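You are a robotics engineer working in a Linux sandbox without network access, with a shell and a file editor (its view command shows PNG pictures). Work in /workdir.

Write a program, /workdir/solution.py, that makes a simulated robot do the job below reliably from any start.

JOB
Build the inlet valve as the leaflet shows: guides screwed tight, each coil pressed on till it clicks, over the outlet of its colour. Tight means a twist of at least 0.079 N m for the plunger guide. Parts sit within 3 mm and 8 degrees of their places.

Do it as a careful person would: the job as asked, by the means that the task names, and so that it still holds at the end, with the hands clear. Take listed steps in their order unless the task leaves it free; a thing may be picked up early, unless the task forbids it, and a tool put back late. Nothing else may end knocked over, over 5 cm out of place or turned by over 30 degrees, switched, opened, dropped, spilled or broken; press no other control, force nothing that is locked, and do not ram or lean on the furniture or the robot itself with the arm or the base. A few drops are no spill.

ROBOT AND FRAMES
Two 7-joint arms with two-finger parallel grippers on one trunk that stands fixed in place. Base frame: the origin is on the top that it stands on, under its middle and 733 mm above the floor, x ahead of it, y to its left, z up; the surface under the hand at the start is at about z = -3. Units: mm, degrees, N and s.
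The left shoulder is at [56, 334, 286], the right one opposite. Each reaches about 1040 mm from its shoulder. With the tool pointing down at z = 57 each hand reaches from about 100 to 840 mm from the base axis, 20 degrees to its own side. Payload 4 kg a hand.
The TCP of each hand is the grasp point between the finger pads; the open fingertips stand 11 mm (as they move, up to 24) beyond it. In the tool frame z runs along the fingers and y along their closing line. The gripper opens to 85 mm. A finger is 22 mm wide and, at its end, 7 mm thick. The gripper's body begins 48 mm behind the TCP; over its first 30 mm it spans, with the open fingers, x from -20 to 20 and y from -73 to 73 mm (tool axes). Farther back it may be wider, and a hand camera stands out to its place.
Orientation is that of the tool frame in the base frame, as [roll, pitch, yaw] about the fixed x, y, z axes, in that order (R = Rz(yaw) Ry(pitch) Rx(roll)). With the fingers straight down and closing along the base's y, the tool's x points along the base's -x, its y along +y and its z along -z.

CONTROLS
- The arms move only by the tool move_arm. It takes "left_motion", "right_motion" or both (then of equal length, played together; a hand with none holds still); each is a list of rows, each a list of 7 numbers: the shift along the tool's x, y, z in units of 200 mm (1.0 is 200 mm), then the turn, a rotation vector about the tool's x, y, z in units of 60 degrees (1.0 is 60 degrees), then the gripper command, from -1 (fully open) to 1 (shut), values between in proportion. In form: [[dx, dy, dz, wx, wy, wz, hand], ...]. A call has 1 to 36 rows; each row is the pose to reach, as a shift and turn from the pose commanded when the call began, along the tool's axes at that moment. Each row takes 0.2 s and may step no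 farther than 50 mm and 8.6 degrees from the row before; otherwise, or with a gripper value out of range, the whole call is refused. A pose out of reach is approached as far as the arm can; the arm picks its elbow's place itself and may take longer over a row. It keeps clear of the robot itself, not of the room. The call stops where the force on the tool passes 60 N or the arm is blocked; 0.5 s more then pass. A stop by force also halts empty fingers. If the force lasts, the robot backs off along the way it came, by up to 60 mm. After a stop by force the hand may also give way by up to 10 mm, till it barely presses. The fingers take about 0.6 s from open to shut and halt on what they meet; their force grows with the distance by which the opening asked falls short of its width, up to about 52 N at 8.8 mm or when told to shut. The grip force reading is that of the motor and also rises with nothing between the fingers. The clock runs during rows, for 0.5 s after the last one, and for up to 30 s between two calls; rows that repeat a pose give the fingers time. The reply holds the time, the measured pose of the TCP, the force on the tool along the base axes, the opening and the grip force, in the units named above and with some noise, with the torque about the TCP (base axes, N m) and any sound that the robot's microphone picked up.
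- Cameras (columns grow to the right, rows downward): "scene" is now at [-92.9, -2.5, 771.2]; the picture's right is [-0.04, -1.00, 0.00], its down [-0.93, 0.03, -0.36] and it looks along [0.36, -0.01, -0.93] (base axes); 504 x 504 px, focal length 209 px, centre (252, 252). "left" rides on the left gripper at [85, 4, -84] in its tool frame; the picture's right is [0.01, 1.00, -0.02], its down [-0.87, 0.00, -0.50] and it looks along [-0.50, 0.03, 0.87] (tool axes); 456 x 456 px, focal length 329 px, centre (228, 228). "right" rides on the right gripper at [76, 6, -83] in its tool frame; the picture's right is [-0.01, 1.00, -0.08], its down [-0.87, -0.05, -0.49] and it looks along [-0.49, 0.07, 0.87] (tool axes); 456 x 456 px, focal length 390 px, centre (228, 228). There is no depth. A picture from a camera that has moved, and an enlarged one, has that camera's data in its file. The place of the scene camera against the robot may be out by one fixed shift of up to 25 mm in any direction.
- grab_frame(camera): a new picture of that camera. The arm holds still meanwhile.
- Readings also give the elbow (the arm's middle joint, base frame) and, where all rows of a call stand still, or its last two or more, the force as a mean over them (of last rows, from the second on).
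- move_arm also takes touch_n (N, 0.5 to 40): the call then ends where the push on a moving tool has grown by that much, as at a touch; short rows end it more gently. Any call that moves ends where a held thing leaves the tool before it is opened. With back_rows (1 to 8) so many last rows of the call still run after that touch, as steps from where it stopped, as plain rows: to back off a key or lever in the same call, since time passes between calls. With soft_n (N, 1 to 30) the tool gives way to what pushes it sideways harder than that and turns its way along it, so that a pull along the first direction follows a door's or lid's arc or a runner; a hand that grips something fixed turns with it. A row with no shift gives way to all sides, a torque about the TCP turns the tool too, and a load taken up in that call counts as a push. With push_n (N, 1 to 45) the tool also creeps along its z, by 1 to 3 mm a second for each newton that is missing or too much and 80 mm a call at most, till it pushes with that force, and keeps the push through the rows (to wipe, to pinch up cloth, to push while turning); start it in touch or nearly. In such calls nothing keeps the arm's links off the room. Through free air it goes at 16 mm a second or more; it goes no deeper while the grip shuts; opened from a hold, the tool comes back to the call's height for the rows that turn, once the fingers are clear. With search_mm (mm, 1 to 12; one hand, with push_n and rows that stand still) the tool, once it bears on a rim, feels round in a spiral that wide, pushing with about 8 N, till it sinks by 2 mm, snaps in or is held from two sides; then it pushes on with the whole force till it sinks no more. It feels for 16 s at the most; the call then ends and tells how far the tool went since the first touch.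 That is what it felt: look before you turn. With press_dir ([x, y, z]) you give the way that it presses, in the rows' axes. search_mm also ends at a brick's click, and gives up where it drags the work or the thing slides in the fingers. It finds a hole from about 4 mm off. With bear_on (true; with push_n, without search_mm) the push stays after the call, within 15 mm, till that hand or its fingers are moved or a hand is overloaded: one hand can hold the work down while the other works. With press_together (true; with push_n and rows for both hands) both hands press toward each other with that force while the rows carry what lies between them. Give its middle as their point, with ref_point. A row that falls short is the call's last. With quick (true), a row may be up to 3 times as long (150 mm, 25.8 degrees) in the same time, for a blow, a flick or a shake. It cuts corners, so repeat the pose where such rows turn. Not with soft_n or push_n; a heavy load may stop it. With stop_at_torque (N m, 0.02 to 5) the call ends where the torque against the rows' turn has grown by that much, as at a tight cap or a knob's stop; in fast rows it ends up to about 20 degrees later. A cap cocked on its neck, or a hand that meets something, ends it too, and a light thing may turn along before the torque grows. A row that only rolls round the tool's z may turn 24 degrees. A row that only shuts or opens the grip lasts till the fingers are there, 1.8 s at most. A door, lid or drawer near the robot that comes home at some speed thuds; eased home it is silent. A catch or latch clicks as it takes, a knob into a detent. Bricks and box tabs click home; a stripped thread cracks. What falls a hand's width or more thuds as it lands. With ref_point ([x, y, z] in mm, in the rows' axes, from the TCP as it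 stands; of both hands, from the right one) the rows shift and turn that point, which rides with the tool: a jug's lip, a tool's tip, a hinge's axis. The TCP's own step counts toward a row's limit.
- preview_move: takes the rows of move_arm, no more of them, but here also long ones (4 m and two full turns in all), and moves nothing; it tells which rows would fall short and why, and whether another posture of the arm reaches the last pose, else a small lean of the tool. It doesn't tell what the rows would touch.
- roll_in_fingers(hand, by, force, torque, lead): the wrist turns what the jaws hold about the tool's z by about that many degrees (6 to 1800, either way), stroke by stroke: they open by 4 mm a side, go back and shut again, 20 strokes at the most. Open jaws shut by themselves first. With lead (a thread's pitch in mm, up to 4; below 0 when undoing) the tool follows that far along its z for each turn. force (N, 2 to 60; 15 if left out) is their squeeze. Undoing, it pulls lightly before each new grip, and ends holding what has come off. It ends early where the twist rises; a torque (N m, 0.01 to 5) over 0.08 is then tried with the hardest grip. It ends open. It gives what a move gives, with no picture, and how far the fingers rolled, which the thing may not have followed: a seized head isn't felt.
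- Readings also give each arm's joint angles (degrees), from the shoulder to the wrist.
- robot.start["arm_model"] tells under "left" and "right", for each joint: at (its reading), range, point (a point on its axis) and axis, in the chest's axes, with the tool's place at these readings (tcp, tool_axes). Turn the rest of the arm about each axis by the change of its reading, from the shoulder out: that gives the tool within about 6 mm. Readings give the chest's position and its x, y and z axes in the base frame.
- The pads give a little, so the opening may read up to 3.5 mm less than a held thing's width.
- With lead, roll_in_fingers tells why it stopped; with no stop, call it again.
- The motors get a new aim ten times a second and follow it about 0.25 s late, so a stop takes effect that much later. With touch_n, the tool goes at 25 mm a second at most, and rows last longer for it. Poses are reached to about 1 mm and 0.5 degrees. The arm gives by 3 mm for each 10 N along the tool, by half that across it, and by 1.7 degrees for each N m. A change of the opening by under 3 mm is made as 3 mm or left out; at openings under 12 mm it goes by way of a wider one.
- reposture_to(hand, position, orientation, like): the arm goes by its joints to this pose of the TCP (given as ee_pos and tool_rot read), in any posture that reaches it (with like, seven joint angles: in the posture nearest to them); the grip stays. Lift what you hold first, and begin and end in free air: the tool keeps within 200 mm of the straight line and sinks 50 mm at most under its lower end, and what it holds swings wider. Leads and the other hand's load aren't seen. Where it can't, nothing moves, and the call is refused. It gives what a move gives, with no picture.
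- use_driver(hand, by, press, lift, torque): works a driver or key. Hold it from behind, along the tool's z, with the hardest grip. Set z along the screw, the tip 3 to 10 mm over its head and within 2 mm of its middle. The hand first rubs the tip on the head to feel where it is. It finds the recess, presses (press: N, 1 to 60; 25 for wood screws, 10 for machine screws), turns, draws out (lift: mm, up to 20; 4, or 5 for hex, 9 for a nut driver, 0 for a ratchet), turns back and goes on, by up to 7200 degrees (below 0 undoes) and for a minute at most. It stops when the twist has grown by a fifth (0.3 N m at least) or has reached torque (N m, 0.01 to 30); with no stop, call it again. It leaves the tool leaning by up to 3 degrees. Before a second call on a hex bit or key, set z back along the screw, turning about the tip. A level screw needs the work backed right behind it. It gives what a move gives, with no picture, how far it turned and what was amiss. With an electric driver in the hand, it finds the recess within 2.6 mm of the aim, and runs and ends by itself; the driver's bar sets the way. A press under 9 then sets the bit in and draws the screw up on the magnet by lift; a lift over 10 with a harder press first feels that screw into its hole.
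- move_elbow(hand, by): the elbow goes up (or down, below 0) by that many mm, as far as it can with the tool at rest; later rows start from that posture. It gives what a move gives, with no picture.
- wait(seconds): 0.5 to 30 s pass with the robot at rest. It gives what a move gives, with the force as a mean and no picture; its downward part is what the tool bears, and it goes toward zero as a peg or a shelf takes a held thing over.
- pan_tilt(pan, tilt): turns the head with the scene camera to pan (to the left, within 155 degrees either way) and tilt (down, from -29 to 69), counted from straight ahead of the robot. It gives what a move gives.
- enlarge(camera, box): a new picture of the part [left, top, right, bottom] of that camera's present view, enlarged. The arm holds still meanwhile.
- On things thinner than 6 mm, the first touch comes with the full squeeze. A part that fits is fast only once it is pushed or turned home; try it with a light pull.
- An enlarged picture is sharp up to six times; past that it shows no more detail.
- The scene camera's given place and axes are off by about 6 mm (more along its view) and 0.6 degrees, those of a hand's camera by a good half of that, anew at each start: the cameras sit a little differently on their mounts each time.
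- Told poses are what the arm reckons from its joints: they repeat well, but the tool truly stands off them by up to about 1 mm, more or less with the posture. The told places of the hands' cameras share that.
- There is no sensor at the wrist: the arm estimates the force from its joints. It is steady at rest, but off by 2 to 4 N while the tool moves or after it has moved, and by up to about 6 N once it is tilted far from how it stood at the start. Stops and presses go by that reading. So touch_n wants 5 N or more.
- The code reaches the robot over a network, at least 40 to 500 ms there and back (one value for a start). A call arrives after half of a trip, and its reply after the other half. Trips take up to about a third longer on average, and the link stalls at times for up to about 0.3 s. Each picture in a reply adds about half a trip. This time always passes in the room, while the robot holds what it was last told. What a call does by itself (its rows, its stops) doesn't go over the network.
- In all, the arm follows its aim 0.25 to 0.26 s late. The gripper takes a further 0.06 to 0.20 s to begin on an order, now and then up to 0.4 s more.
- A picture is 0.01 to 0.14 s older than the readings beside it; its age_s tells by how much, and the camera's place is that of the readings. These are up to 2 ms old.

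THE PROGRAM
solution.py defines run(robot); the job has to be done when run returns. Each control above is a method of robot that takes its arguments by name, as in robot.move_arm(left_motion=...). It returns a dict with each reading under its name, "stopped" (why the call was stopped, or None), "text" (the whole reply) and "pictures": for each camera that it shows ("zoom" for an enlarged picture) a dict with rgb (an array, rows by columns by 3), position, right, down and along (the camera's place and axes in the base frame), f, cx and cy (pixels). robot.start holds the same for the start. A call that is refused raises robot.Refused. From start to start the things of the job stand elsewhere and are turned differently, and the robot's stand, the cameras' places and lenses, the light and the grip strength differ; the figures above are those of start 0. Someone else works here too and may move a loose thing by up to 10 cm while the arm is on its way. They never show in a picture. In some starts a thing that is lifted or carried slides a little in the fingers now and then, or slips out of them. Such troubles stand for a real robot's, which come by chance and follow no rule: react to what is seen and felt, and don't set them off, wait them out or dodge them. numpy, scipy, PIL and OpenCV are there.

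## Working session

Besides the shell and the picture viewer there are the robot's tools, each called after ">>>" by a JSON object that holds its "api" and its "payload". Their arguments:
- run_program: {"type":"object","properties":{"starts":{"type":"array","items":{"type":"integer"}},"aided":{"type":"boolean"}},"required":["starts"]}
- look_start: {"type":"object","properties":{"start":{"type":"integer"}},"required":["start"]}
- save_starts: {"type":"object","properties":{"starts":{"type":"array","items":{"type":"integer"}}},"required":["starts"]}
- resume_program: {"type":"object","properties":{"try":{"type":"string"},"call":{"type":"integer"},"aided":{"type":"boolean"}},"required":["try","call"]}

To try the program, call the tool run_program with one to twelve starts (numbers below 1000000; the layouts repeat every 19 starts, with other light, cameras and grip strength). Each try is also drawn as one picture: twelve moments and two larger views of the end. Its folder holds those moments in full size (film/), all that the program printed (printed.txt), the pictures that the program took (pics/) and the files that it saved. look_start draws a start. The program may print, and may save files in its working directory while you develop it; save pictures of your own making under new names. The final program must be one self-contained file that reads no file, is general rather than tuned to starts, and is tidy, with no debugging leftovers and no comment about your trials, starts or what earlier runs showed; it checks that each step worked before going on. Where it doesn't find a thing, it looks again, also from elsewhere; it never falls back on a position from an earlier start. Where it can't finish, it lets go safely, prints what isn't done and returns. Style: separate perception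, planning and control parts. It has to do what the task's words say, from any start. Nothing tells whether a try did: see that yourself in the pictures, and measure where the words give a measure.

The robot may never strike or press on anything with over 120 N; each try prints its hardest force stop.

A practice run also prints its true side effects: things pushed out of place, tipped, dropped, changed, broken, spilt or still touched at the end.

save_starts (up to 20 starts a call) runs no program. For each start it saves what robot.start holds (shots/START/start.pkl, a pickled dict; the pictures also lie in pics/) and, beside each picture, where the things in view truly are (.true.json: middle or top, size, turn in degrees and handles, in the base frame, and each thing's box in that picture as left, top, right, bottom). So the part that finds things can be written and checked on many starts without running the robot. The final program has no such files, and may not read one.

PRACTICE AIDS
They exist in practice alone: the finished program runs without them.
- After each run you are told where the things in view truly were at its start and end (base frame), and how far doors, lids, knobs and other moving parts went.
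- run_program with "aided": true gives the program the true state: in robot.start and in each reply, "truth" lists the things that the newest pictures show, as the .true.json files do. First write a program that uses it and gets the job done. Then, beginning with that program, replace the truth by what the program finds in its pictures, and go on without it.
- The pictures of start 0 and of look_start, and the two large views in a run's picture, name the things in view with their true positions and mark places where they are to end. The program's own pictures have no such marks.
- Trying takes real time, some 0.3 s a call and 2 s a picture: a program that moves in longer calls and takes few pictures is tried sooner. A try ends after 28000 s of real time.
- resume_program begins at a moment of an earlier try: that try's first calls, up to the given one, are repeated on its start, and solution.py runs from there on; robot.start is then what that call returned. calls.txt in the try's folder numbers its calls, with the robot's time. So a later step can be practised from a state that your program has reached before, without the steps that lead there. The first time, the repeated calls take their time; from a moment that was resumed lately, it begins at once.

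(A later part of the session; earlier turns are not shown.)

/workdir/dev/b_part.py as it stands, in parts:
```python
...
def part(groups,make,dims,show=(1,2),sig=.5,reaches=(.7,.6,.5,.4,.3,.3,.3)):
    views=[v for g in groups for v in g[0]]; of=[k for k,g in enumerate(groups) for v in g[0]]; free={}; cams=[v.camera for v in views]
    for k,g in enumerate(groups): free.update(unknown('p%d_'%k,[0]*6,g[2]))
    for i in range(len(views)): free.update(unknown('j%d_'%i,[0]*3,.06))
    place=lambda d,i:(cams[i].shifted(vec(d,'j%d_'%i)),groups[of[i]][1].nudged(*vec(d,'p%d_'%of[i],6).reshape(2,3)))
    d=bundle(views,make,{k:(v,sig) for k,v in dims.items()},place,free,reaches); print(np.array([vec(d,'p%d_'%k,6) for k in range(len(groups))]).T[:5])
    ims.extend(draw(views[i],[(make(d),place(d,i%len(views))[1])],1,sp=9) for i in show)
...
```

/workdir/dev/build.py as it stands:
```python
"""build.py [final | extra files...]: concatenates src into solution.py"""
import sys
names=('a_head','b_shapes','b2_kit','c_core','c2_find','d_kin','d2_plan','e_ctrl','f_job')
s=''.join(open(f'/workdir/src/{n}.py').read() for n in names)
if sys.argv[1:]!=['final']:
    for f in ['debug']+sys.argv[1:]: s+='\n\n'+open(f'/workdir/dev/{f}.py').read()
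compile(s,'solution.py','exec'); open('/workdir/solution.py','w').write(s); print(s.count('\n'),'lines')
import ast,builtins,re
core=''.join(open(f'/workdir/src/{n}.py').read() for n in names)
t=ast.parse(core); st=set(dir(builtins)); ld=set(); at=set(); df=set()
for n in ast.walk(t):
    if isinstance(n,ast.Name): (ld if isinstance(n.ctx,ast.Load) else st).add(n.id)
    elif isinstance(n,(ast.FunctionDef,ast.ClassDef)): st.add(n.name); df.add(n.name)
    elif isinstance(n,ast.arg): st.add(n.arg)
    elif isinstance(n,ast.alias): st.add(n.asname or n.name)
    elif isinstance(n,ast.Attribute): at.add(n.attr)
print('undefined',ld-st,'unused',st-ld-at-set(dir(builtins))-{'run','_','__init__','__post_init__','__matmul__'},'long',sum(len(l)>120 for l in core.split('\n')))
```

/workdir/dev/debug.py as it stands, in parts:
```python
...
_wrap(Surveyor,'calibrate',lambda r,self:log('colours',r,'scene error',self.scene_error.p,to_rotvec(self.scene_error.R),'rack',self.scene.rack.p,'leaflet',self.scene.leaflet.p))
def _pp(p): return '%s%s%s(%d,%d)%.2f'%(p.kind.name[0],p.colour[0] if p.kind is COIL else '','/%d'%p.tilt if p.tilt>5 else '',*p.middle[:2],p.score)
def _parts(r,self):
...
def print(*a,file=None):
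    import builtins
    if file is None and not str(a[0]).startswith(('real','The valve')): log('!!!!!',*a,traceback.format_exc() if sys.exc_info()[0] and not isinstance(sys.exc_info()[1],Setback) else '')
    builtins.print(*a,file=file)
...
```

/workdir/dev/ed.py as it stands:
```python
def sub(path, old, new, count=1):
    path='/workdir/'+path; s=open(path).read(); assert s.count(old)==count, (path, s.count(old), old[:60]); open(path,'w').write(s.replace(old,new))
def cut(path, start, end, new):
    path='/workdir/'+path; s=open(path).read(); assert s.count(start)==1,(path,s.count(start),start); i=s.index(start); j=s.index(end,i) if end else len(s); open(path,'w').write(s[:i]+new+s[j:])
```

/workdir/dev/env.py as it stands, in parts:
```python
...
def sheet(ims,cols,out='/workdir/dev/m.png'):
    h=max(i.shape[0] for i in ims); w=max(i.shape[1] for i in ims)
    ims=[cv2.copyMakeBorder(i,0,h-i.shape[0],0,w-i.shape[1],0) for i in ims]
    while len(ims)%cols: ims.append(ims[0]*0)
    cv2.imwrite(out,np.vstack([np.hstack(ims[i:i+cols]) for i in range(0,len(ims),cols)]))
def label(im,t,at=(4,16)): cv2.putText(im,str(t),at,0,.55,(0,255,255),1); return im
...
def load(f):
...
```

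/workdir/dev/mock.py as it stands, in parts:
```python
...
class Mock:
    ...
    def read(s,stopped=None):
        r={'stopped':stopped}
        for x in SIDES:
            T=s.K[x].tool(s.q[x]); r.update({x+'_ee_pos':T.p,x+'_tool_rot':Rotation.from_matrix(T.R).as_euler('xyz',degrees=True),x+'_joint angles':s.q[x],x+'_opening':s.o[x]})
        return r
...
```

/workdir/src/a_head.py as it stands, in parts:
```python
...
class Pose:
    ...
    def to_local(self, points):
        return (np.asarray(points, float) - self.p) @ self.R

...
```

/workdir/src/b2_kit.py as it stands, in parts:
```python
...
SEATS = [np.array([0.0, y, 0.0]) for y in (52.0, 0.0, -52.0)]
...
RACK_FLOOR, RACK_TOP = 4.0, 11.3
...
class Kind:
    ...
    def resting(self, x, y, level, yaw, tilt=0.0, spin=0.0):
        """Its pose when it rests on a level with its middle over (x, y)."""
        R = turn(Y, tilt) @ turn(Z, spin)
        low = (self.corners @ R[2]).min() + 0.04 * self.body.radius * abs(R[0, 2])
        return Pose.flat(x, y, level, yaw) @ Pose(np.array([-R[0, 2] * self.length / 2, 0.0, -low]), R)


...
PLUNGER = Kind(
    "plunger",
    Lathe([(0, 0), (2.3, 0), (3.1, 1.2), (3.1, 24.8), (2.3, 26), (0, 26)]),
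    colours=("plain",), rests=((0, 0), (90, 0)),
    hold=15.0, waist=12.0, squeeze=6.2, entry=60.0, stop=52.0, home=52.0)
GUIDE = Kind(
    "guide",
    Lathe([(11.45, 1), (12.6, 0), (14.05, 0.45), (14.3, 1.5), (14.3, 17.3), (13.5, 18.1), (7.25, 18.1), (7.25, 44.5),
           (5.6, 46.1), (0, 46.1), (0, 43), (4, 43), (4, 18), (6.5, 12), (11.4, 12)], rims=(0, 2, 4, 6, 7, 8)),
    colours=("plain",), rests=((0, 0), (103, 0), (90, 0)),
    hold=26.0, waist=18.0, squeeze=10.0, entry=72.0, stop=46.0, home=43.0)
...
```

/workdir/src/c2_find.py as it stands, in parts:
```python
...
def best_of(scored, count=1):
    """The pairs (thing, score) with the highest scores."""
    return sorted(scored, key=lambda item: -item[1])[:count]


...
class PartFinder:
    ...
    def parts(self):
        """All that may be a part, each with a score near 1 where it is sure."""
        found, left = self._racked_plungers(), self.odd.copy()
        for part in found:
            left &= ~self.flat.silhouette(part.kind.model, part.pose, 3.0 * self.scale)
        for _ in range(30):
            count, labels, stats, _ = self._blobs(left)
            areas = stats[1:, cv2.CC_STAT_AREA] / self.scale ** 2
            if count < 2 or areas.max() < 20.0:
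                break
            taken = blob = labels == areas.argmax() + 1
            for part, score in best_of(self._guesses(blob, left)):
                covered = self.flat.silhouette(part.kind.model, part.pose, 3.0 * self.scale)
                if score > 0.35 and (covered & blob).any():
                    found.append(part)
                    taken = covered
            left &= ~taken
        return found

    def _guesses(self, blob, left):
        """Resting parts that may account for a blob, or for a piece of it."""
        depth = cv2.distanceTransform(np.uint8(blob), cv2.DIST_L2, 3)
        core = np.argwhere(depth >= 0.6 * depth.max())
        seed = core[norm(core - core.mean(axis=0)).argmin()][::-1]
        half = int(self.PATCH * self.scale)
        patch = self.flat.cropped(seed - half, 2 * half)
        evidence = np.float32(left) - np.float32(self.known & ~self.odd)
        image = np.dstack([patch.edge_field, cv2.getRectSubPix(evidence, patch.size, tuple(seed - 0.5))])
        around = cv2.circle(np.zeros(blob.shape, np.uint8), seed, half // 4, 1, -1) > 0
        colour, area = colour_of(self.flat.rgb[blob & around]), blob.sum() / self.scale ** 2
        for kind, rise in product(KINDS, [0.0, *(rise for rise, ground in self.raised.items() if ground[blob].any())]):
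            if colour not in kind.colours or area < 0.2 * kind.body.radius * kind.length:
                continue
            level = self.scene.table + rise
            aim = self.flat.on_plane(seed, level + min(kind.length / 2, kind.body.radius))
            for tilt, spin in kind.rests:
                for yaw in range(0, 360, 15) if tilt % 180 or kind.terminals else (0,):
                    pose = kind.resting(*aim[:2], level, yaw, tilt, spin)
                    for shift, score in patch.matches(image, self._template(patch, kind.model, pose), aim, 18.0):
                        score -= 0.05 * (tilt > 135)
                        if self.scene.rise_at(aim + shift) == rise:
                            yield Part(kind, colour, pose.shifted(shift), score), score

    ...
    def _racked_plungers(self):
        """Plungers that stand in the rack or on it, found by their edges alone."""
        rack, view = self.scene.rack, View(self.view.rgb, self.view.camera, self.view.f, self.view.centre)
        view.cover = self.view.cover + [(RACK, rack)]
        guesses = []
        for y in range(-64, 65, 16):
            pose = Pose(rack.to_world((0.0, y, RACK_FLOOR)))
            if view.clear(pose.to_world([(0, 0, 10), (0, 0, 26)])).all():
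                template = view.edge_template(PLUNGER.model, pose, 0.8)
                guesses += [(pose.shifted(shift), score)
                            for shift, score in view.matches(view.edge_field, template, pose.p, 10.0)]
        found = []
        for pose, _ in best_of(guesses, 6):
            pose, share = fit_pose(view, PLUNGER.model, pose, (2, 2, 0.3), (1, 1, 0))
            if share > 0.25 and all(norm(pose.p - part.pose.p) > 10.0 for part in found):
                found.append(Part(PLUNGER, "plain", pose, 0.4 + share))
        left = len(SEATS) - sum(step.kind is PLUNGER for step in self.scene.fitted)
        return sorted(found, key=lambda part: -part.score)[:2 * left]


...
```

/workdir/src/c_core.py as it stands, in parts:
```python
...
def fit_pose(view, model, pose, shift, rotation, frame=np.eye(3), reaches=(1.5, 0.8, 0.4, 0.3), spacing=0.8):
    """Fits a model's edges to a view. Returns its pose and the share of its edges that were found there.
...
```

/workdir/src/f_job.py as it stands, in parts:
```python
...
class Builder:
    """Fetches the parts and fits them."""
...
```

View /workdir/dev/m.png

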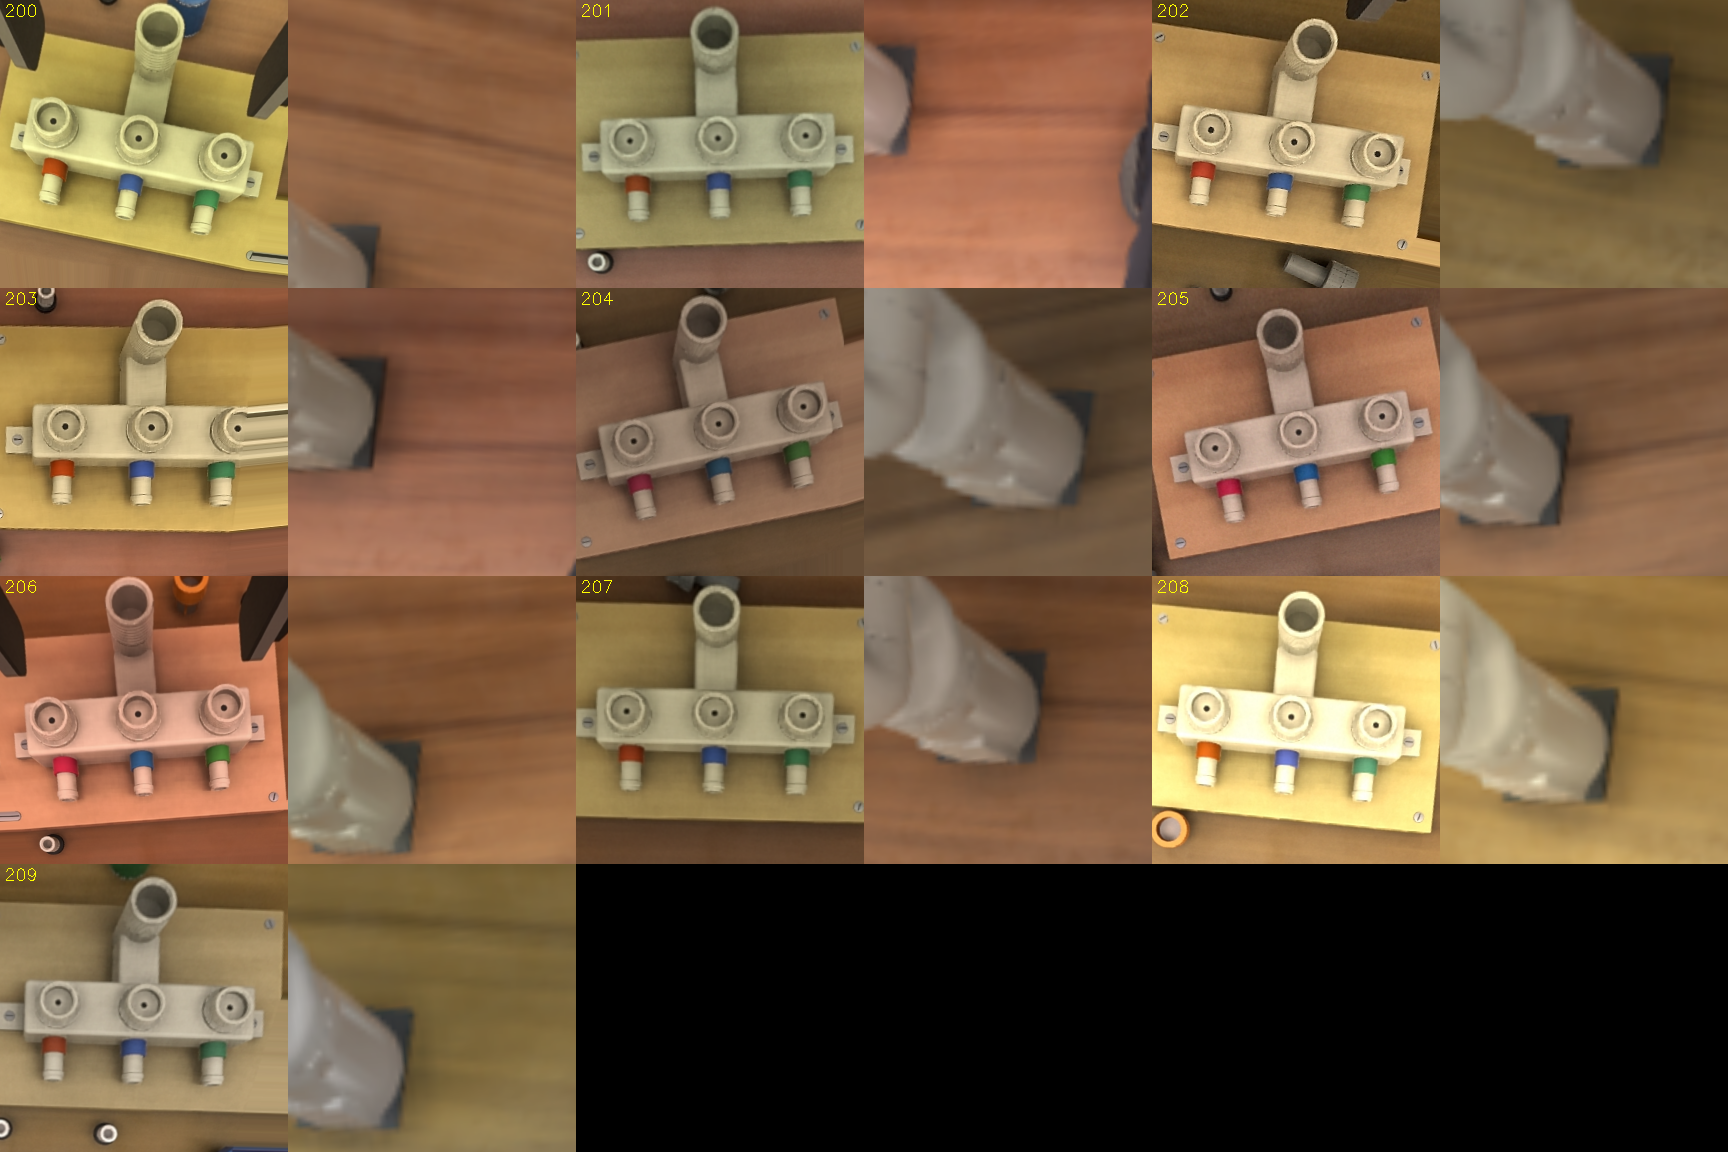

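```bash
cd /workdir; cat > dev/seq.py <<'EOF'
"""seq.py run from to [run from to ...]: the hands' pictures in that range"""
exec(open('/workdir/dev/env.py').read())
ims=[]; A=sys.argv[1:]
for run,a,b in zip(A[::3],A[1::3],A[2::3]):
    for f in sorted(glob.glob(f'/workdir/runs/{run}/pics/*.png'),key=lambda f:int(os.path.basename(f).split('_')[0])):
        n=int(os.path.basename(f).split('_')[0])
        if int(a)<=n<=int(b) and json.load(open(f[:-3]+'json'))['position'][2]<650:
            ims.append(label(cv2.resize(cv2.imread(f),(190,190),interpolation=cv2.INTER_AREA),f'{run[-3:]}:{n}'))
print(len(ims)); sheet(ims[:56],8)
EOF
grep roll_in runs/043_start207/calls.txt | head -1; grep roll_in runs/043_start209/calls.txt | head -1; python3 dev/seq.py 043_start207 270 370 043_start209 270 330
```

```text
390 684.8 s roll_in_fingers
329 609.5 s roll_in_fingers
40
```

View /workdir/dev/m.png

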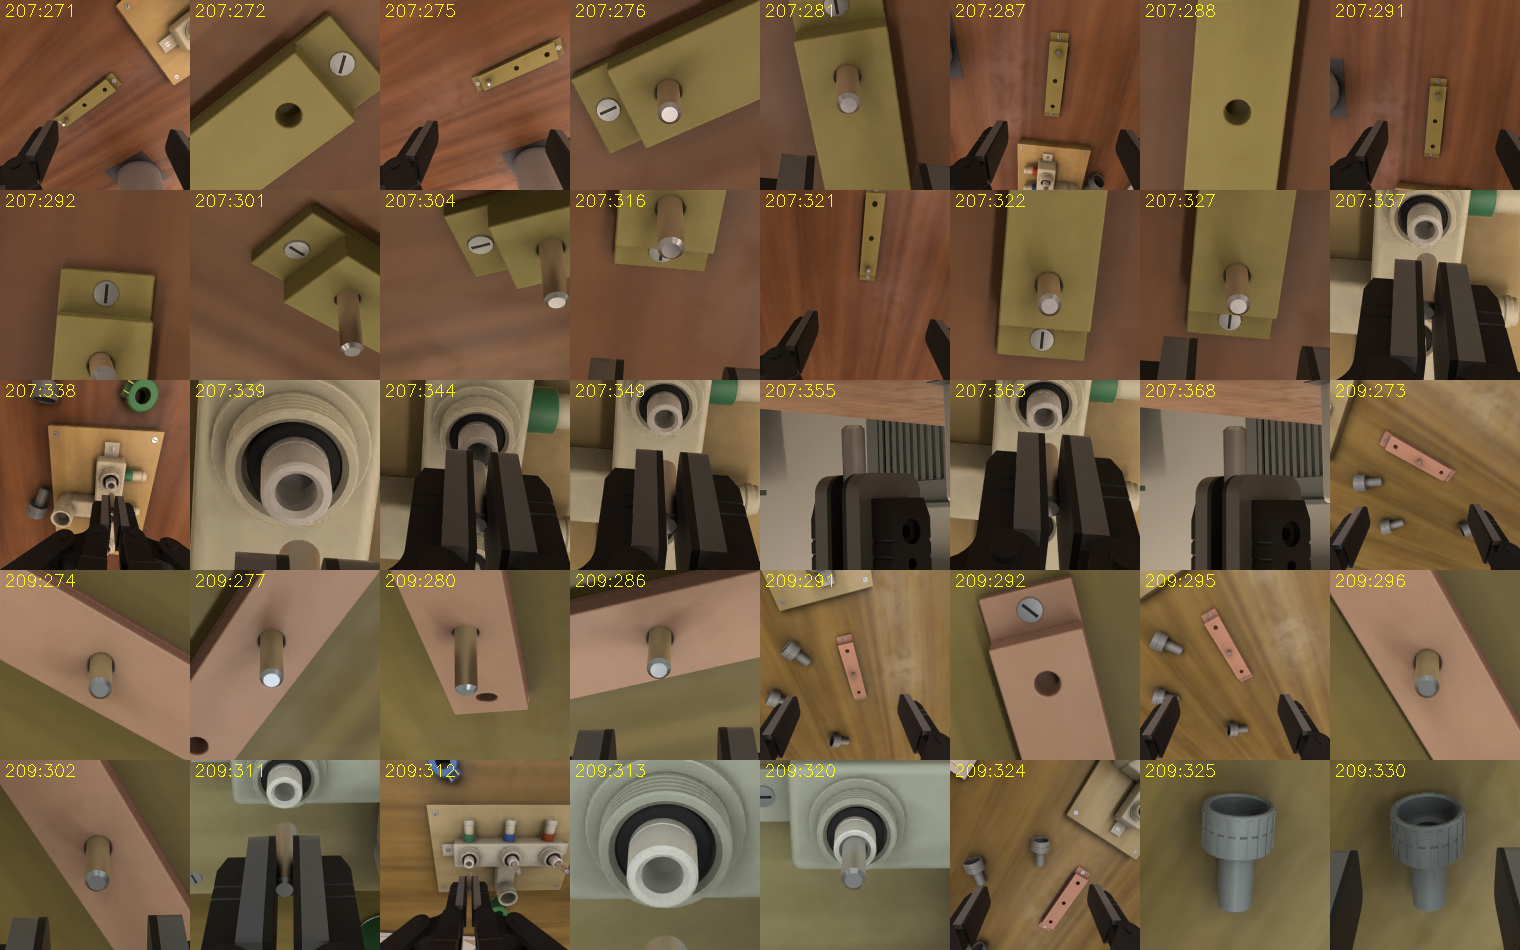

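```bash
cd /workdir; sed -i 's/>1500/>_D.get("limit",1500)/' dev/debug.py; cat > dev/short.py <<'EOF'
# practice only: ends after the plungers
_do3=Builder._do
def _do4(self,step):
    if step.kind is GUIDE: raise TimeoutError
    return _do3(self,step)
Builder._do=_do4
EOF
sed -i "s/def _pp(p): return '%s%s%s(%d,%d)%.2f'%(p.kind.name\[0\],p.colour\[0\] if p.kind is COIL else '','\/%d'%p.tilt if p.tilt>5 else '',\*p.middle\[:2\],p.score)/def _pp(p): return '%s%s%s(%d,%d,%d)%.2f'%(p.kind.name[0],p.colour[0] if p.kind is COIL else '','\/%d'%p.tilt if p.tilt>5 else '',*p.middle,p.score)/" dev/debug.py; grep -n "def _pp" dev/debug.py; python3 dev/build.py short
```

```text
53:def _pp(p): return '%s%s%s(%d,%d,%d)%.2f'%(p.kind.name[0],p.colour[0] if p.kind is COIL else '','/%d'%p.tilt if p.tilt>5 else '',*p.middle,p.score)
2445 lines
undefined {'refusal', 'setback'} unused set() long 0
```

>>> {"api": "run_program", "payload": {"starts": [207,209,203,205], "aided": true}}

```text
start 207: the program ran to its end; ended at 400 s after 273 calls; force stops 0; side effects: none; picture: runs/044_start207/film.png
truly, at the start (base frame, mm): valve diaphragm middle [394.0, 310.0, 7.0], turned -117.0 degrees; inlet sieve middle [389.0, -203.0, 10.0], turned 74.0 degrees; plunger guide middle [367.0, 63.0, 12.0], turned -112.0 degrees; red valve coil middle [160.0, -330.0, 13.0], turned -133.0 degrees; plunger guide middle [341.0, -99.0, 12.0], turned -92.0 degrees; blue valve coil middle [267.0, -144.0, 13.0], turned 174.0 degrees; plunger guide middle [40.0, 131.0, 12.0], turned -73.0 degrees; green valve coil middle [239.0, -84.0, 13.0], turned -114.0 degrees; inlet valve leaflet middle [562.0, 115.0, 132.0], turned -102.0 degrees
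truly, at the end (base frame, mm): valve diaphragm middle [264.0, 5.0, 53.0], turned 10.0 degrees; steel plunger middle [264.0, 5.0, 65.0], turned -77.0 degrees; valve diaphragm middle [265.0, 57.0, 53.0], turned 152.0 degrees; steel plunger middle [266.0, 109.0, 65.0], turned -137.0 degrees; valve diaphragm middle [266.0, 109.0, 53.0], turned 119.0 degrees; steel plunger middle [265.0, 57.0, 65.0], turned -63.0 degrees; inlet sieve middle [389.0, -203.0, 10.0], turned 74.0 degrees; plunger guide middle [367.0, 63.0, 12.0], turned -112.0 degrees; red valve coil middle [160.0, -330.0, 13.0], turned -133.0 degrees; plunger guide middle [341.0, -99.0, 12.0], turned -92.0 degrees; blue valve coil middle [267.0, -144.0, 13.0], turned 174.0 degrees; plunger guide middle [40.0, 131.0, 12.0], turned -73.0 degrees; green valve coil middle [239.0, -84.0, 13.0], turned -114.0 degrees; inlet valve leaflet middle [562.0, 115.0, 132.0], turned -102.0 degrees
dev limit
real 301 s

start 209: the program ran to its end; ended at 401 s after 257 calls; force stops 0; side effects: none; picture: runs/044_start209/film.png
truly, at the start (base frame, mm): valve diaphragm middle [306.0, 3.0, 4.0], turned -71.0 degrees; steel plunger middle [391.0, 269.0, 14.0], turned -92.0 degrees; steel plunger middle [390.0, 224.0, 14.0], turned -92.0 degrees; valve diaphragm middle [396.0, -134.0, 4.0], turned 44.0 degrees; steel plunger middle [389.0, 179.0, 14.0], turned -92.0 degrees; inlet sieve middle [184.0, -342.0, 7.0], turned -42.0 degrees; plunger guide middle [472.0, 163.0, 9.0], turned 116.0 degrees; red valve coil middle [206.0, -181.0, 10.0], turned -19.0 degrees; plunger guide middle [471.0, 398.0, 9.0], turned 136.0 degrees; blue valve coil middle [278.0, -85.0, 10.0], turned -53.0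 degrees; plunger guide middle [548.0, 244.0, 9.0], turned 128.0 degrees; green valve coil middle [508.0, -16.0, 10.0], turned -87.0 degrees; inlet valve leaflet middle [688.0, -100.0, 129.0], turned -98.0 degrees
truly, at the end (base frame, mm): valve diaphragm middle [384.0, 41.0, 50.0], turned -72.0 degrees; steel plunger middle [384.0, -11.0, 62.0], turned -138.0 degrees; valve diaphragm middle [383.0, -11.0, 50.0], turned 143.0 degrees; steel plunger middle [382.0, -63.0, 62.0], turned -153.0 degrees; valve diaphragm middle [382.0, -63.0, 50.0], turned 88.0 degrees; steel plunger middle [384.0, 41.0, 62.0], turned -93.0 degrees; inlet sieve middle [184.0, -342.0, 7.0], turned -42.0 degrees; plunger guide middle [472.0, 163.0, 9.0], turned 116.0 degrees; red valve coil middle [206.0, -181.0, 10.0], turned -19.0 degrees; plunger guide middle [471.0, 398.0, 9.0], turned 136.0 degrees; blue valve coil middle [278.0, -85.0, 10.0], turned -53.0 degrees; plunger guide middle [548.0, 244.0, 9.0], turned 128.0 degrees; green valve coil middle [508.0, -16.0, 10.0], turned -87.0 degrees; inlet valve leaflet middle [688.0, -100.0, 129.0], turned -98.0 degrees
dev limit
real 311 s

start 203: the program ran to its end; ended at 723 s after 453 calls; force stops 0; side effects: none; picture: runs/044_start203/film.png
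truly, at the start (base frame, mm): valve diaphragm middle [337.0, 1.0, -2.0], turned 151.0 degrees; valve diaphragm middle [364.0, 130.0, -2.0], turned -84.0 degrees; inlet sieve middle [93.0, 239.0, 1.0], turned -119.0 degrees; plunger guide middle [173.0, 219.0, 3.0], turned 155.0 degrees; red valve coil middle [267.0, -211.0, 4.0], turned 129.0 degrees; plunger guide middle [246.0, 351.0, 3.0], turned 58.0 degrees; blue valve coil middle [113.0, -142.0, 4.0], turned 142.0 degrees; plunger guide middle [324.0, 259.0, 3.0], turned -60.0 degrees; green valve coil middle [149.0, 52.0, 4.0], turned -155.0 degrees; inlet valve leaflet middle [527.0, -95.0, 124.0], turned -80.0 degrees
truly, at the end (base frame, mm): valve diaphragm middle [232.0, -9.0, 44.0], turned 140.0 degrees; steel plunger middle [230.0, -113.0, 56.0], turned -112.0 degrees; valve diaphragm middle [230.0, -113.0, 44.0], turned 50.0 degrees; steel plunger middle [231.0, -60.0, 56.0], turned -77.0 degrees; valve diaphragm middle [231.0, -61.0, 44.0], turned -41.0 degrees; steel plunger middle [232.0, -9.0, 56.0], turned -121.0 degrees; inlet sieve middle [93.0, 239.0, 1.0], turned -119.0 degrees; plunger guide middle [173.0, 219.0, 3.0], turned 155.0 degrees; red valve coil middle [267.0, -211.0, 4.0], turned 129.0 degrees; plunger guide middle [246.0, 351.0, 3.0], turned 58.0 degrees; blue valve coil middle [113.0, -142.0, 4.0], turned 142.0 degrees; plunger guide middle [324.0, 259.0, 3.0], turned -60.0 degrees; green valve coil middle [149.0, 52.0, 4.0], turned -155.0 degrees; inlet valve leaflet middle [527.0, -95.0, 124.0], turned -80.0 degrees
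diaphragm over the red outlet: the diaphragm is no longer where it was seen
dev limit
real 555 s

start 205: the program ran to its end; ended at 531 s after 330 calls; force stops 0; side effects: none; picture: runs/044_start205/film.png
truly, at the start (base frame, mm): valve diaphragm middle [421.0, 4.0, -3.0], turned 87.0 degrees; valve diaphragm middle [449.0, 50.0, -3.0], turned 1.0 degrees; inlet sieve middle [330.0, -206.0, 0.0], turned 159.0 degrees; plunger guide middle [249.0, 110.0, 2.0], turned 1.0 degrees; red valve coil middle [384.0, -189.0, 3.0], turned -33.0 degrees; plunger guide middle [213.0, -30.0, 2.0], turned 22.0 degrees; blue valve coil middle [268.0, -174.0, 3.0], turned 11.0 degrees; plunger guide middle [443.0, 163.0, 2.0], turned 49.0 degrees; green valve coil middle [158.0, -81.0, 3.0], turned 150.0 degrees; inlet valve leaflet middle [631.0, 61.0, 123.0], turned -84.0 degrees
truly, at the end (base frame, mm): valve diaphragm middle [340.0, -60.0, 43.0], turned 52.0 degrees; steel plunger middle [321.0, 43.0, 55.0], turned -56.0 degrees; valve diaphragm middle [321.0, 43.0, 43.0], turned 29.0 degrees; steel plunger middle [339.0, -60.0, 55.0], turned -143.0 degrees; valve diaphragm middle [330.0, -8.0, 43.0], turned -102.0 degrees; steel plunger middle [330.0, -8.0, 55.0], turned -71.0 degrees; inlet sieve middle [330.0, -206.0, 0.0], turned 159.0 degrees; plunger guide middle [249.0, 110.0, 2.0], turned 1.0 degrees; red valve coil middle [384.0, -189.0, 3.0], turned -33.0 degrees; plunger guide middle [213.0, -30.0, 2.0], turned 22.0 degrees; blue valve coil middle [268.0, -174.0, 3.0], turned 11.0 degrees; plunger guide middle [443.0, 163.0, 2.0], turned 49.0 degrees; green valve coil middle [158.0, -81.0, 3.0], turned 150.0 degrees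; inlet valve leaflet middle [631.0, 61.0, 123.0], turned -84.0 degrees
plunger over the green outlet: the grip on the plunger failed
plunger over the green outlet: the grip on the plunger failed
dev limit
real 399 s
```

```bash
cd /workdir; f(){ sed 's/^\[\([0-9]*\) [^]]*\]/\1/; s/  */ /g; s/-\?0\. /0 /g; s/\[ /[/g; s/ \]/]/g; s/ q \[.*//; s/ [gcs][rgb]\?\(\/[0-9]*\)\?([-0-9,]*)[0-9.]*//g' | cut -c1-${1:-170} | grep -v "route\|held\|sock\|place\|let go\|seat\| go "; }; sed -n '/===== plunger over the green/,$p' runs/044_start205/log.txt | f | head -24; echo; for s in 207 209; do sed -n '/===== plunger over the red/,$p' runs/044_start$s/log.txt | f | grep found; done
```

```text
235 ===== plunger over the green outlet
239 found p(274,290,6)0.70 p(287,222,6)0.69 d043_find
240 rest plun 0.26 d [-1.2 6.2 0] rot [0 0 0.] ERR [-9.1 49.4 -0.5] tilt 0/1 d044_rest
243 found p(287,223,6)0.82 d045_find
244 rest plun 0.23 d [-0.4 3.2 0] rot [0 0 -0.] ERR [-13.4 71. -0.5] tilt 0/0 d046_rest
247 found p(277,285,6)1.00 p(280,268,6)0.88 p(288,225,13)0.49 d047_find
248 rest plun 0.55 d [-1. -0.2 0] rot [0 0.1 0] ERR [-0.9 2.1 6.8] tilt 0/0 d048_rest
251 rest plun 0.31 d [-4.8 -4.3 0] rot [0 0 0.] ERR [-4.7 -2. 6.8] tilt 0/0 d049_rest
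251 free plun 0.66 d [4.4 1.5 -8.2] rot [-0.1 0.2 0.1] ERR [-0.4 -0.5 -1.4] tilt 0/0 d050_free
261 rest plun 0.30 d [1.2 -2.9 0] rot [0 -0.1 0] ERR [1.3 -0.5 6.8] tilt 0/0 d051_rest
261 free plun 0.67 d [-1.8 0.6 -8.3] rot [1.3 1.1 -0.4] ERR [-0.5 0 -1.4] tilt 0/2 d052_free
272 last plun 0.39 d [-2.4 -0.1 0] rot [0 0 0.] ERR [-3.3 2. 6.8] tilt 0/0 d053_last
276 !!!!! plunger over the green outlet: the grip on the plunger failed 
277 ===== plunger over the green outlet
281 found p(288,223,6)0.69 d054_find
282 rest plun 0.15 d [-1.7 2. 0] rot [0 0 -0.] ERR [-12.7 64.6 -0.5] tilt 0/2 d055_rest
285 found p(275,266,6)0.79 p(270,283,6)0.78 p(284,224,13)0.49 d/103(376,99,10)0.53 d056_find
286 rest plun 0.55 d [1. 0.1 0] rot [0 -0.1 0] ERR [-2.2 1.2 6.8] tilt 0/0 d057_rest
289 rest plun 0.40 d [3.8 4.1 0] rot [0 0.1 0] ERR [0.5 5.1 6.8] tilt 0/0 d058_rest
289 free plun 0.68 d [-0.6 -5.3 -8.4] rot [0.1 0 0] ERR [-0.1 -0.1 -1.5] tilt 0/0 d059_free
293 rest plun 0.28 d [-4.7 -4.3 0] rot [0 0 0.] ERR [-7.9 -3.3 6.8] tilt 0/0 d060_rest
293 free plun 0.64 d [7.8 3. -8.1] rot [0.2 0.7 0.1] ERR [-0.1 -0.2 -1.3] tilt 0/1 d061_free
298 last plun 0.51 d [-1.5 0.1 0] rot [0 0 -0.] ERR [-3.7 1.2 6.8] tilt 0/0 d062_last
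302 !!!!! plunger over the green outlet: the grip on the plunger failed 

182 found p(274,356,16)0.79 p(269,291,16)0.79 p(268,246,16)0.71 p(271,335,16)0.70 d031_find
212 found p(270,336,16)0.94 p(270,293,16)0.88 p(269,246,16)0.76 d038_find
242 found p(271,335,16)0.75 p(264,245,16)0.75 d045_find
246 found p(264,288,16)0.72 p(263,246,16)0.72 p(271,336,23)0.64 d047_find
250 found p(270,335,16)0.84 p(264,293,16)0.72 d049_find
173 found p(390,267,13)0.82 p(388,178,13)0.79 p(388,223,13)0.70 p/90(338,95,0)0.45 p/90(419,92,0)0.42 d031_find
200 found p(390,268,13)0.80 p(389,222,13)0.73 p(383,182,13)0.71 p(381,166,13)0.67 d/103(465,175,3)0.68 d037_find
230 found p(389,223,13)0.79 p(387,269,13)0.79 d044_find
```

```bash
cd /workdir; sed -n '40,70p' dev/env.py; cat > dev/t_rack.py <<'EOF'
exec(open('/workdir/dev/env.py').read())
for n in range(19):
    m=pickle.load(open(f'/workdir/data/m{95+n}.pkl','rb')); _,V,K,Lf=[Pose(*a) for a in pickle.load(open(f'/workdir/data/w{95+n}.pkl','rb'))]
    print(n,[K.to_local(t['centre']).round().astype(int).tolist() for t in m['truth'] if t['name'].endswith('steel plunger')])
EOF
python3 dev/t_rack.py; python3 - <<'EOF'
import cv2,numpy as np
ims=[cv2.imread(f'/workdir/runs/044_start{s}/d{n:03d}_find.jpg') for s,n in((205,43),(205,47),(205,56),(207,47))]
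cv2.imwrite('/workdir/dev/m.png',np.hstack([cv2.resize(i[100:290,60:330],None,fx=1.6,fy=1.6,interpolation=cv2.INTER_CUBIC) for i in ims]))
EOF
```

```text
    return globals().get(n) or (MANIFOLD if n=='manifold' else None)
def load(f):
    d=pickle.load(open(f if f.endswith('pkl') else f+'.pkl','rb')); vs=[]
    for v in d['views']:
        rgb=v['rgb'] if np.ndim(v['rgb'])==3 else cv2.imdecode(v['rgb'],1)
        w=View(rgb,Pose(*v['cam']),v['f'],v['centre'],[(named(n),Pose(p,R)) for n,p,R in v['cover'] if named(n)]); w.told=Pose(*v['told']); vs.append(w)
    d['views']=vs
    if 'items' in d: d['items']=[(named(n),Pose(p,R)) for n,p,R in d['items']]
    for k in ('guess','tool'):
        if k in d: d[k]=Pose(*d[k])
    return d
0 [[-2, 45, 17], [-2, 0, 17], [-2, -45, 17]]
1 [[1, 45, 17], [0, 0, 17], [0, -45, 17]]
2 [[-3, 45, 17], [-1, 0, 17], [1, -63, 17]]
3 [[4, 44, 17], [3, -1, 17], [2, -46, 17]]
4 [[1, 44, 17], [1, -1, 17], [1, -46, 17]]
5 [[3, -44, 17], [2, 1, 17], [2, 46, 17]]
6 [[-3, 45, 17], [-3, 0, 17], [6, -62, 17]]
7 [[0, 43, 17], [0, -2, 17], [0, -47, 17]]
8 [[-3, 44, 17], [-2, -1, 17], [-3, -46, 17]]
9 [[3, 45, 17], [3, 0, 17], [7, -61, 17]]
10 [[-6, 63, 17], [0, -2, 17], [0, -46, 17]]
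11 [[-10, 63, 17], [0, -1, 17], [-1, -46, 17]]
12 [[-5, 62, 17], [-2, 0, 17], [-1, -45, 17]]
13 [[5, -61, 17], [0, 0, 17], [0, 45, 17]]
14 [[-2, 45, 17], [-2, 0, 17], [-2, -45, 17]]
15 [[-8, 61, 17], [-1, -1, 17], [-1, -45, 17]]
16 [[5, 45, 17], [5, 0, 17], [4, -45, 17]]
17 [[1, 45, 17], [1, 0, 17], [1, -45, 17]]
18 [[-1, 63, 17], [0, 0, 17], [3, -63, 17]]
```

View /workdir/dev/m.png

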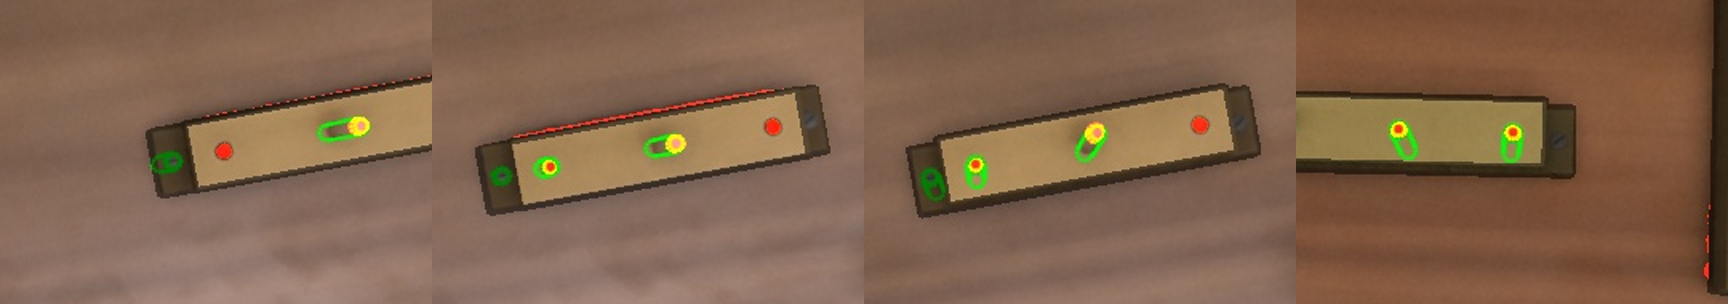

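```bash
cd /workdir; cat > /tmp/e.py <<'EOF'
exec(open('/workdir/dev/ed.py').read())
sub('src/c2_find.py','''            for tilt, spin in kind.rests:
                for yaw in range(0, 360, 15) if tilt % 180 or kind.terminals else (0,):
                    pose = kind.resting(*aim[:2], level, yaw, tilt, spin)
''','''            for tilt, spin in kind.rests:
                in_hole = kind is PLUNGER and rise == RACK_TOP and tilt == 0
                for yaw in range(0, 360, 15) if tilt % 180 or kind.terminals else (0,):
                    pose = kind.resting(*aim[:2], level - in_hole * (RACK_TOP - RACK_FLOOR), yaw, tilt, spin)
''')
sub('src/c2_find.py','''        """Plungers that stand in the rack or on it, found by their edges alone."""
''','''        """What may be plungers that stand in the rack or on its ends, found by their edges alone."""
        if sum(step.kind is PLUNGER for step in self.scene.fitted) == len(SEATS):
            return []
''')
sub('src/c2_find.py','''        for pose, _ in best_of(guesses, 6):
            pose, share = fit_pose(view, PLUNGER''','''        for pose, _ in best_of(guesses, len(guesses)):
            pose, share = fit_pose(view, PLUNGER''')
sub('src/c2_find.py','''        left = len(SEATS) - sum(step.kind is PLUNGER for step in self.scene.fitted)
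        return sorted(found, key=lambda part: -part.score)[:2 * left]
''','''        return found
''')
EOF
python3 /tmp/e.py; f(){ sed 's/^\[\([0-9]*\) [^]]*\]/\1/; s/  */ /g; s/-\?0\. /0 /g; s/\[ /[/g; s/ \]/]/g; s/ q \[.*//; s/ [gcs][rgb]\?\(\/[0-9]*\)\?([-0-9,]*)[0-9.]*//g' | cut -c1-${1:-150} | grep -v "route\|held\|sock\|place\|let go\|seat\| go \|free"; }; sed -n '/colours/,/===== plunger over the red/p' runs/044_start203/log.txt | f | head -70
```

```text
90 colours ('red', 'blue', 'green') scene error [16.28 -4.77 -9.96] [-0.3 0.3 -0.12] rack [234.37 174.18 -9.08] leaflet [435.4 -109.97 -10.11]
91 ===== diaphragm over the red outlet
94 found d(338,2,-2)1.12 d/103(363,131,-2)0.67 d016_find
95 rest diap 0.89 d [-0.9 -0.8 0] rot [-0.1 0 0] ERR [0.2 0.4 -0.1] tilt 0/0 d017_rest
100 last diap 0.05 d [-1.9 -1.6 0] rot [0 0 0.] ERR [0.3 34.8 -0.1] tilt 0/0 d018_last
100 !!!!! diaphragm over the red outlet: the diaphragm is no longer where it was seen 
101 ===== diaphragm over the red outlet
105 found d(334,-69,-2)1.14 d019_find
106 rest diap 0.04 d [4.3 -3.6 0] rot [0 0 0.] ERR [7.4 67.8 -0.1] tilt 0/0 d020_rest
109 found d(334,-69,-2)1.13 d021_find
110 rest diap 0.91 d [-0.4 -0.3 0] rot [-0.1 0 0] ERR [0.2 0.2 -0.1] tilt 0/0 d022_rest
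115 last diap 0.89 d [0 0.1 0] rot [0 -0.1 0] ERR [0.2 0.3 -0.1] tilt 0/0 d023_last
118 took right diaphragm o 5.6 gf 12.0 grip [-0.17 0.3 7.88]
128 move_arm r [230.9, -10.1, 69.8] F [-1.8, 0.0, 1.1] o 5.6 touch []
131 examined diaphragm over the red outlet 46.00000019843271
131 ===== diaphragm over the blue outlet
135 found d(363,129,-2)1.13 d026_find
136 rest diap 0.89 d [0.2 0.3 0] rot [0.2 0 0] ERR [0.1 0.2 -0.1] tilt 0/0 d027_rest
141 last diap 0.87 d [-0.3 -0.7 0] rot [-0.1 0 0] ERR [-0.2 -0.5 -0.1] tilt 0/0 d028_last
144 took right diaphragm o 5.6 gf 9.6 grip [0.15 -0.04 8.58]
157 examined diaphragm over the blue outlet 46.00005063030911
157 ===== diaphragm over the green outlet
173 found p(229,235,7)0.90 p(233,129,7)0.86 p(234,174,7)0.81 p(227,213,7)0.69 p/90(50,503,-6)0.37 d031_find
179 found d032_find
182 found p/90(137,74,-6)0.54 p(157,63,3)0.44 p(135,51,3)0.43 d033_find
185 found p(232,129,7)0.85 d034_find
188 found p(232,128,7)0.85 d035_find
191 found d036_find
194 found d037_find
210 found p(229,235,7)0.88 p(233,129,7)0.87 p(234,173,7)0.83 p(227,213,7)0.70 p(232,109,7)0.66 p/90(50,502,-6)0.38 d038_find
215 found d039_find
218 found p/90(140,71,-6)0.52 d040_find
221 found d041_find
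224 found d042_find
227 found d043_find
230 found d044_find
233 found d045_find
236 found d046_find
239 found d047_find
246 found p(229,234,7)0.66 d048_find
254 found d049_find
264 found d050_find
271 found d051_find
277 found d052_find
289 found d053_find
296 found d054_find
303 found d/180(158,224,-2)0.70 p(-28,369,3)0.44 p/90(186,209,-6)0.63 d/103(174,221,-2)0.48 p(-10,342,3)0.35 d055_find
314 found d(124,-468,-2)1.09 d056_find
322 found d(124,-468,-2)1.13 d057_find
323 rest diap 0.85 d [-0.1 0.1 0] rot [-0.1 0 0] ERR [-0.7 0.2 -0.1] tilt 0/0 d058_rest
329 last diap 0.82 d [-0.2 0.6 0] rot [0.1 0.1 0] ERR [-0.9 0.8 -0.1] tilt 0/0 d059_last
332 took right diaphragm o 5.6 gf 8.8 grip [5.49 0.26 6.84]
338 move_arm r [320.8, 80.0, 21.4] F [-0.2, 2.0, 1.2] o 5.6 touch []
344 found p(234,129,7)0.95 p(234,174,7)0.91 d(316,90,-2)1.12 d060_find
345 rest diap 0.89 d [0 -0.1 0] rot [0 -0.2 0] ERR [0.2 0.5 -0.1] tilt 0/0 d061_rest
350 last diap 0.87 d [-0.9 -0.2 0] rot [0 0 -0.] ERR [-0.7 0.4 -0.1] tilt 0/0 d062_last
353 took right diaphragm o 5.1 gf 38.2 grip [0.02 0.39 7.98]
363 move_arm r [229.4, -113.2, 70.8] F [-1.3, -0.7, 2.1] o 5.6 touch []
366 examined diaphragm over the green outlet 46.0000009923172
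366 ===== plunger over the red outlet
```

```bash
cd /workdir; grep -h "took .* diaphragm" runs/03[2-9]*/log.txt runs/04*/log.txt | sed 's/.* o \([0-9.]*\) gf.*/\1/' | sort -n | uniq -c | awk '{printf "%s:%s ",$2,$1}'; echo; grep "took .* diaphragm\|found .*d(" runs/044_start205/log.txt | cut -c1-200; python3 dev/seq.py 043_start205 170 260
```

```text
4.9:1 5.1:2 5.2:26 5.3:8 5.5:9 5.6:12 5.7:3 5.8:1 5.9:16 6.0:8 6.1:4 6.3:3 6.4:2 6.5:5 6.7:4 6.8:20 6.9:4 7.2:8 7.3:4 7.6:6 7.7:3 8.0:9 8.4:3 8.8:2 9.5:1 10.9:2 
[91 160s/114] found p(269,281,6)0.92 p(287,223,6)0.70 p(271,261,6)0.70 p(297,168,6)0.68 cr(382,-191,2)1.02 cb(268,-177,2)0.96 g/103(443,162,1)0.99 cg(158,-78,2)1.00 g/103(213,-31,1)0.86 g/103(248,109,
[95 174s/124] found g/103(443,162,1)0.86 d(420,3,-3)1.01 d(449,50,-3)1.12 s/90(351,-39,15)0.35 d016_find
[104 188s/132] took right diaphragm o 7.3 gf 26.7 grip [-0.11 -0.45  7.38]
[126 227s/165] found g/103(213,-32,1)0.68 cr(382,-191,2)1.03 cb(268,-177,2)1.04 s(329,-205,0)1.13 d(301,-131,-3)0.99 d021_find
[135 240s/172] took left diaphragm o 6.8 gf 37.4 grip [-3.57  0.3   7.89]
[152 260s/193] found d(421,3,-3)0.98 d(421,2,-3)0.50 d026_find
[161 273s/200] took left diaphragm o 7.3 gf 28.8 grip [-3.82  0.28  8.27]
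14
```

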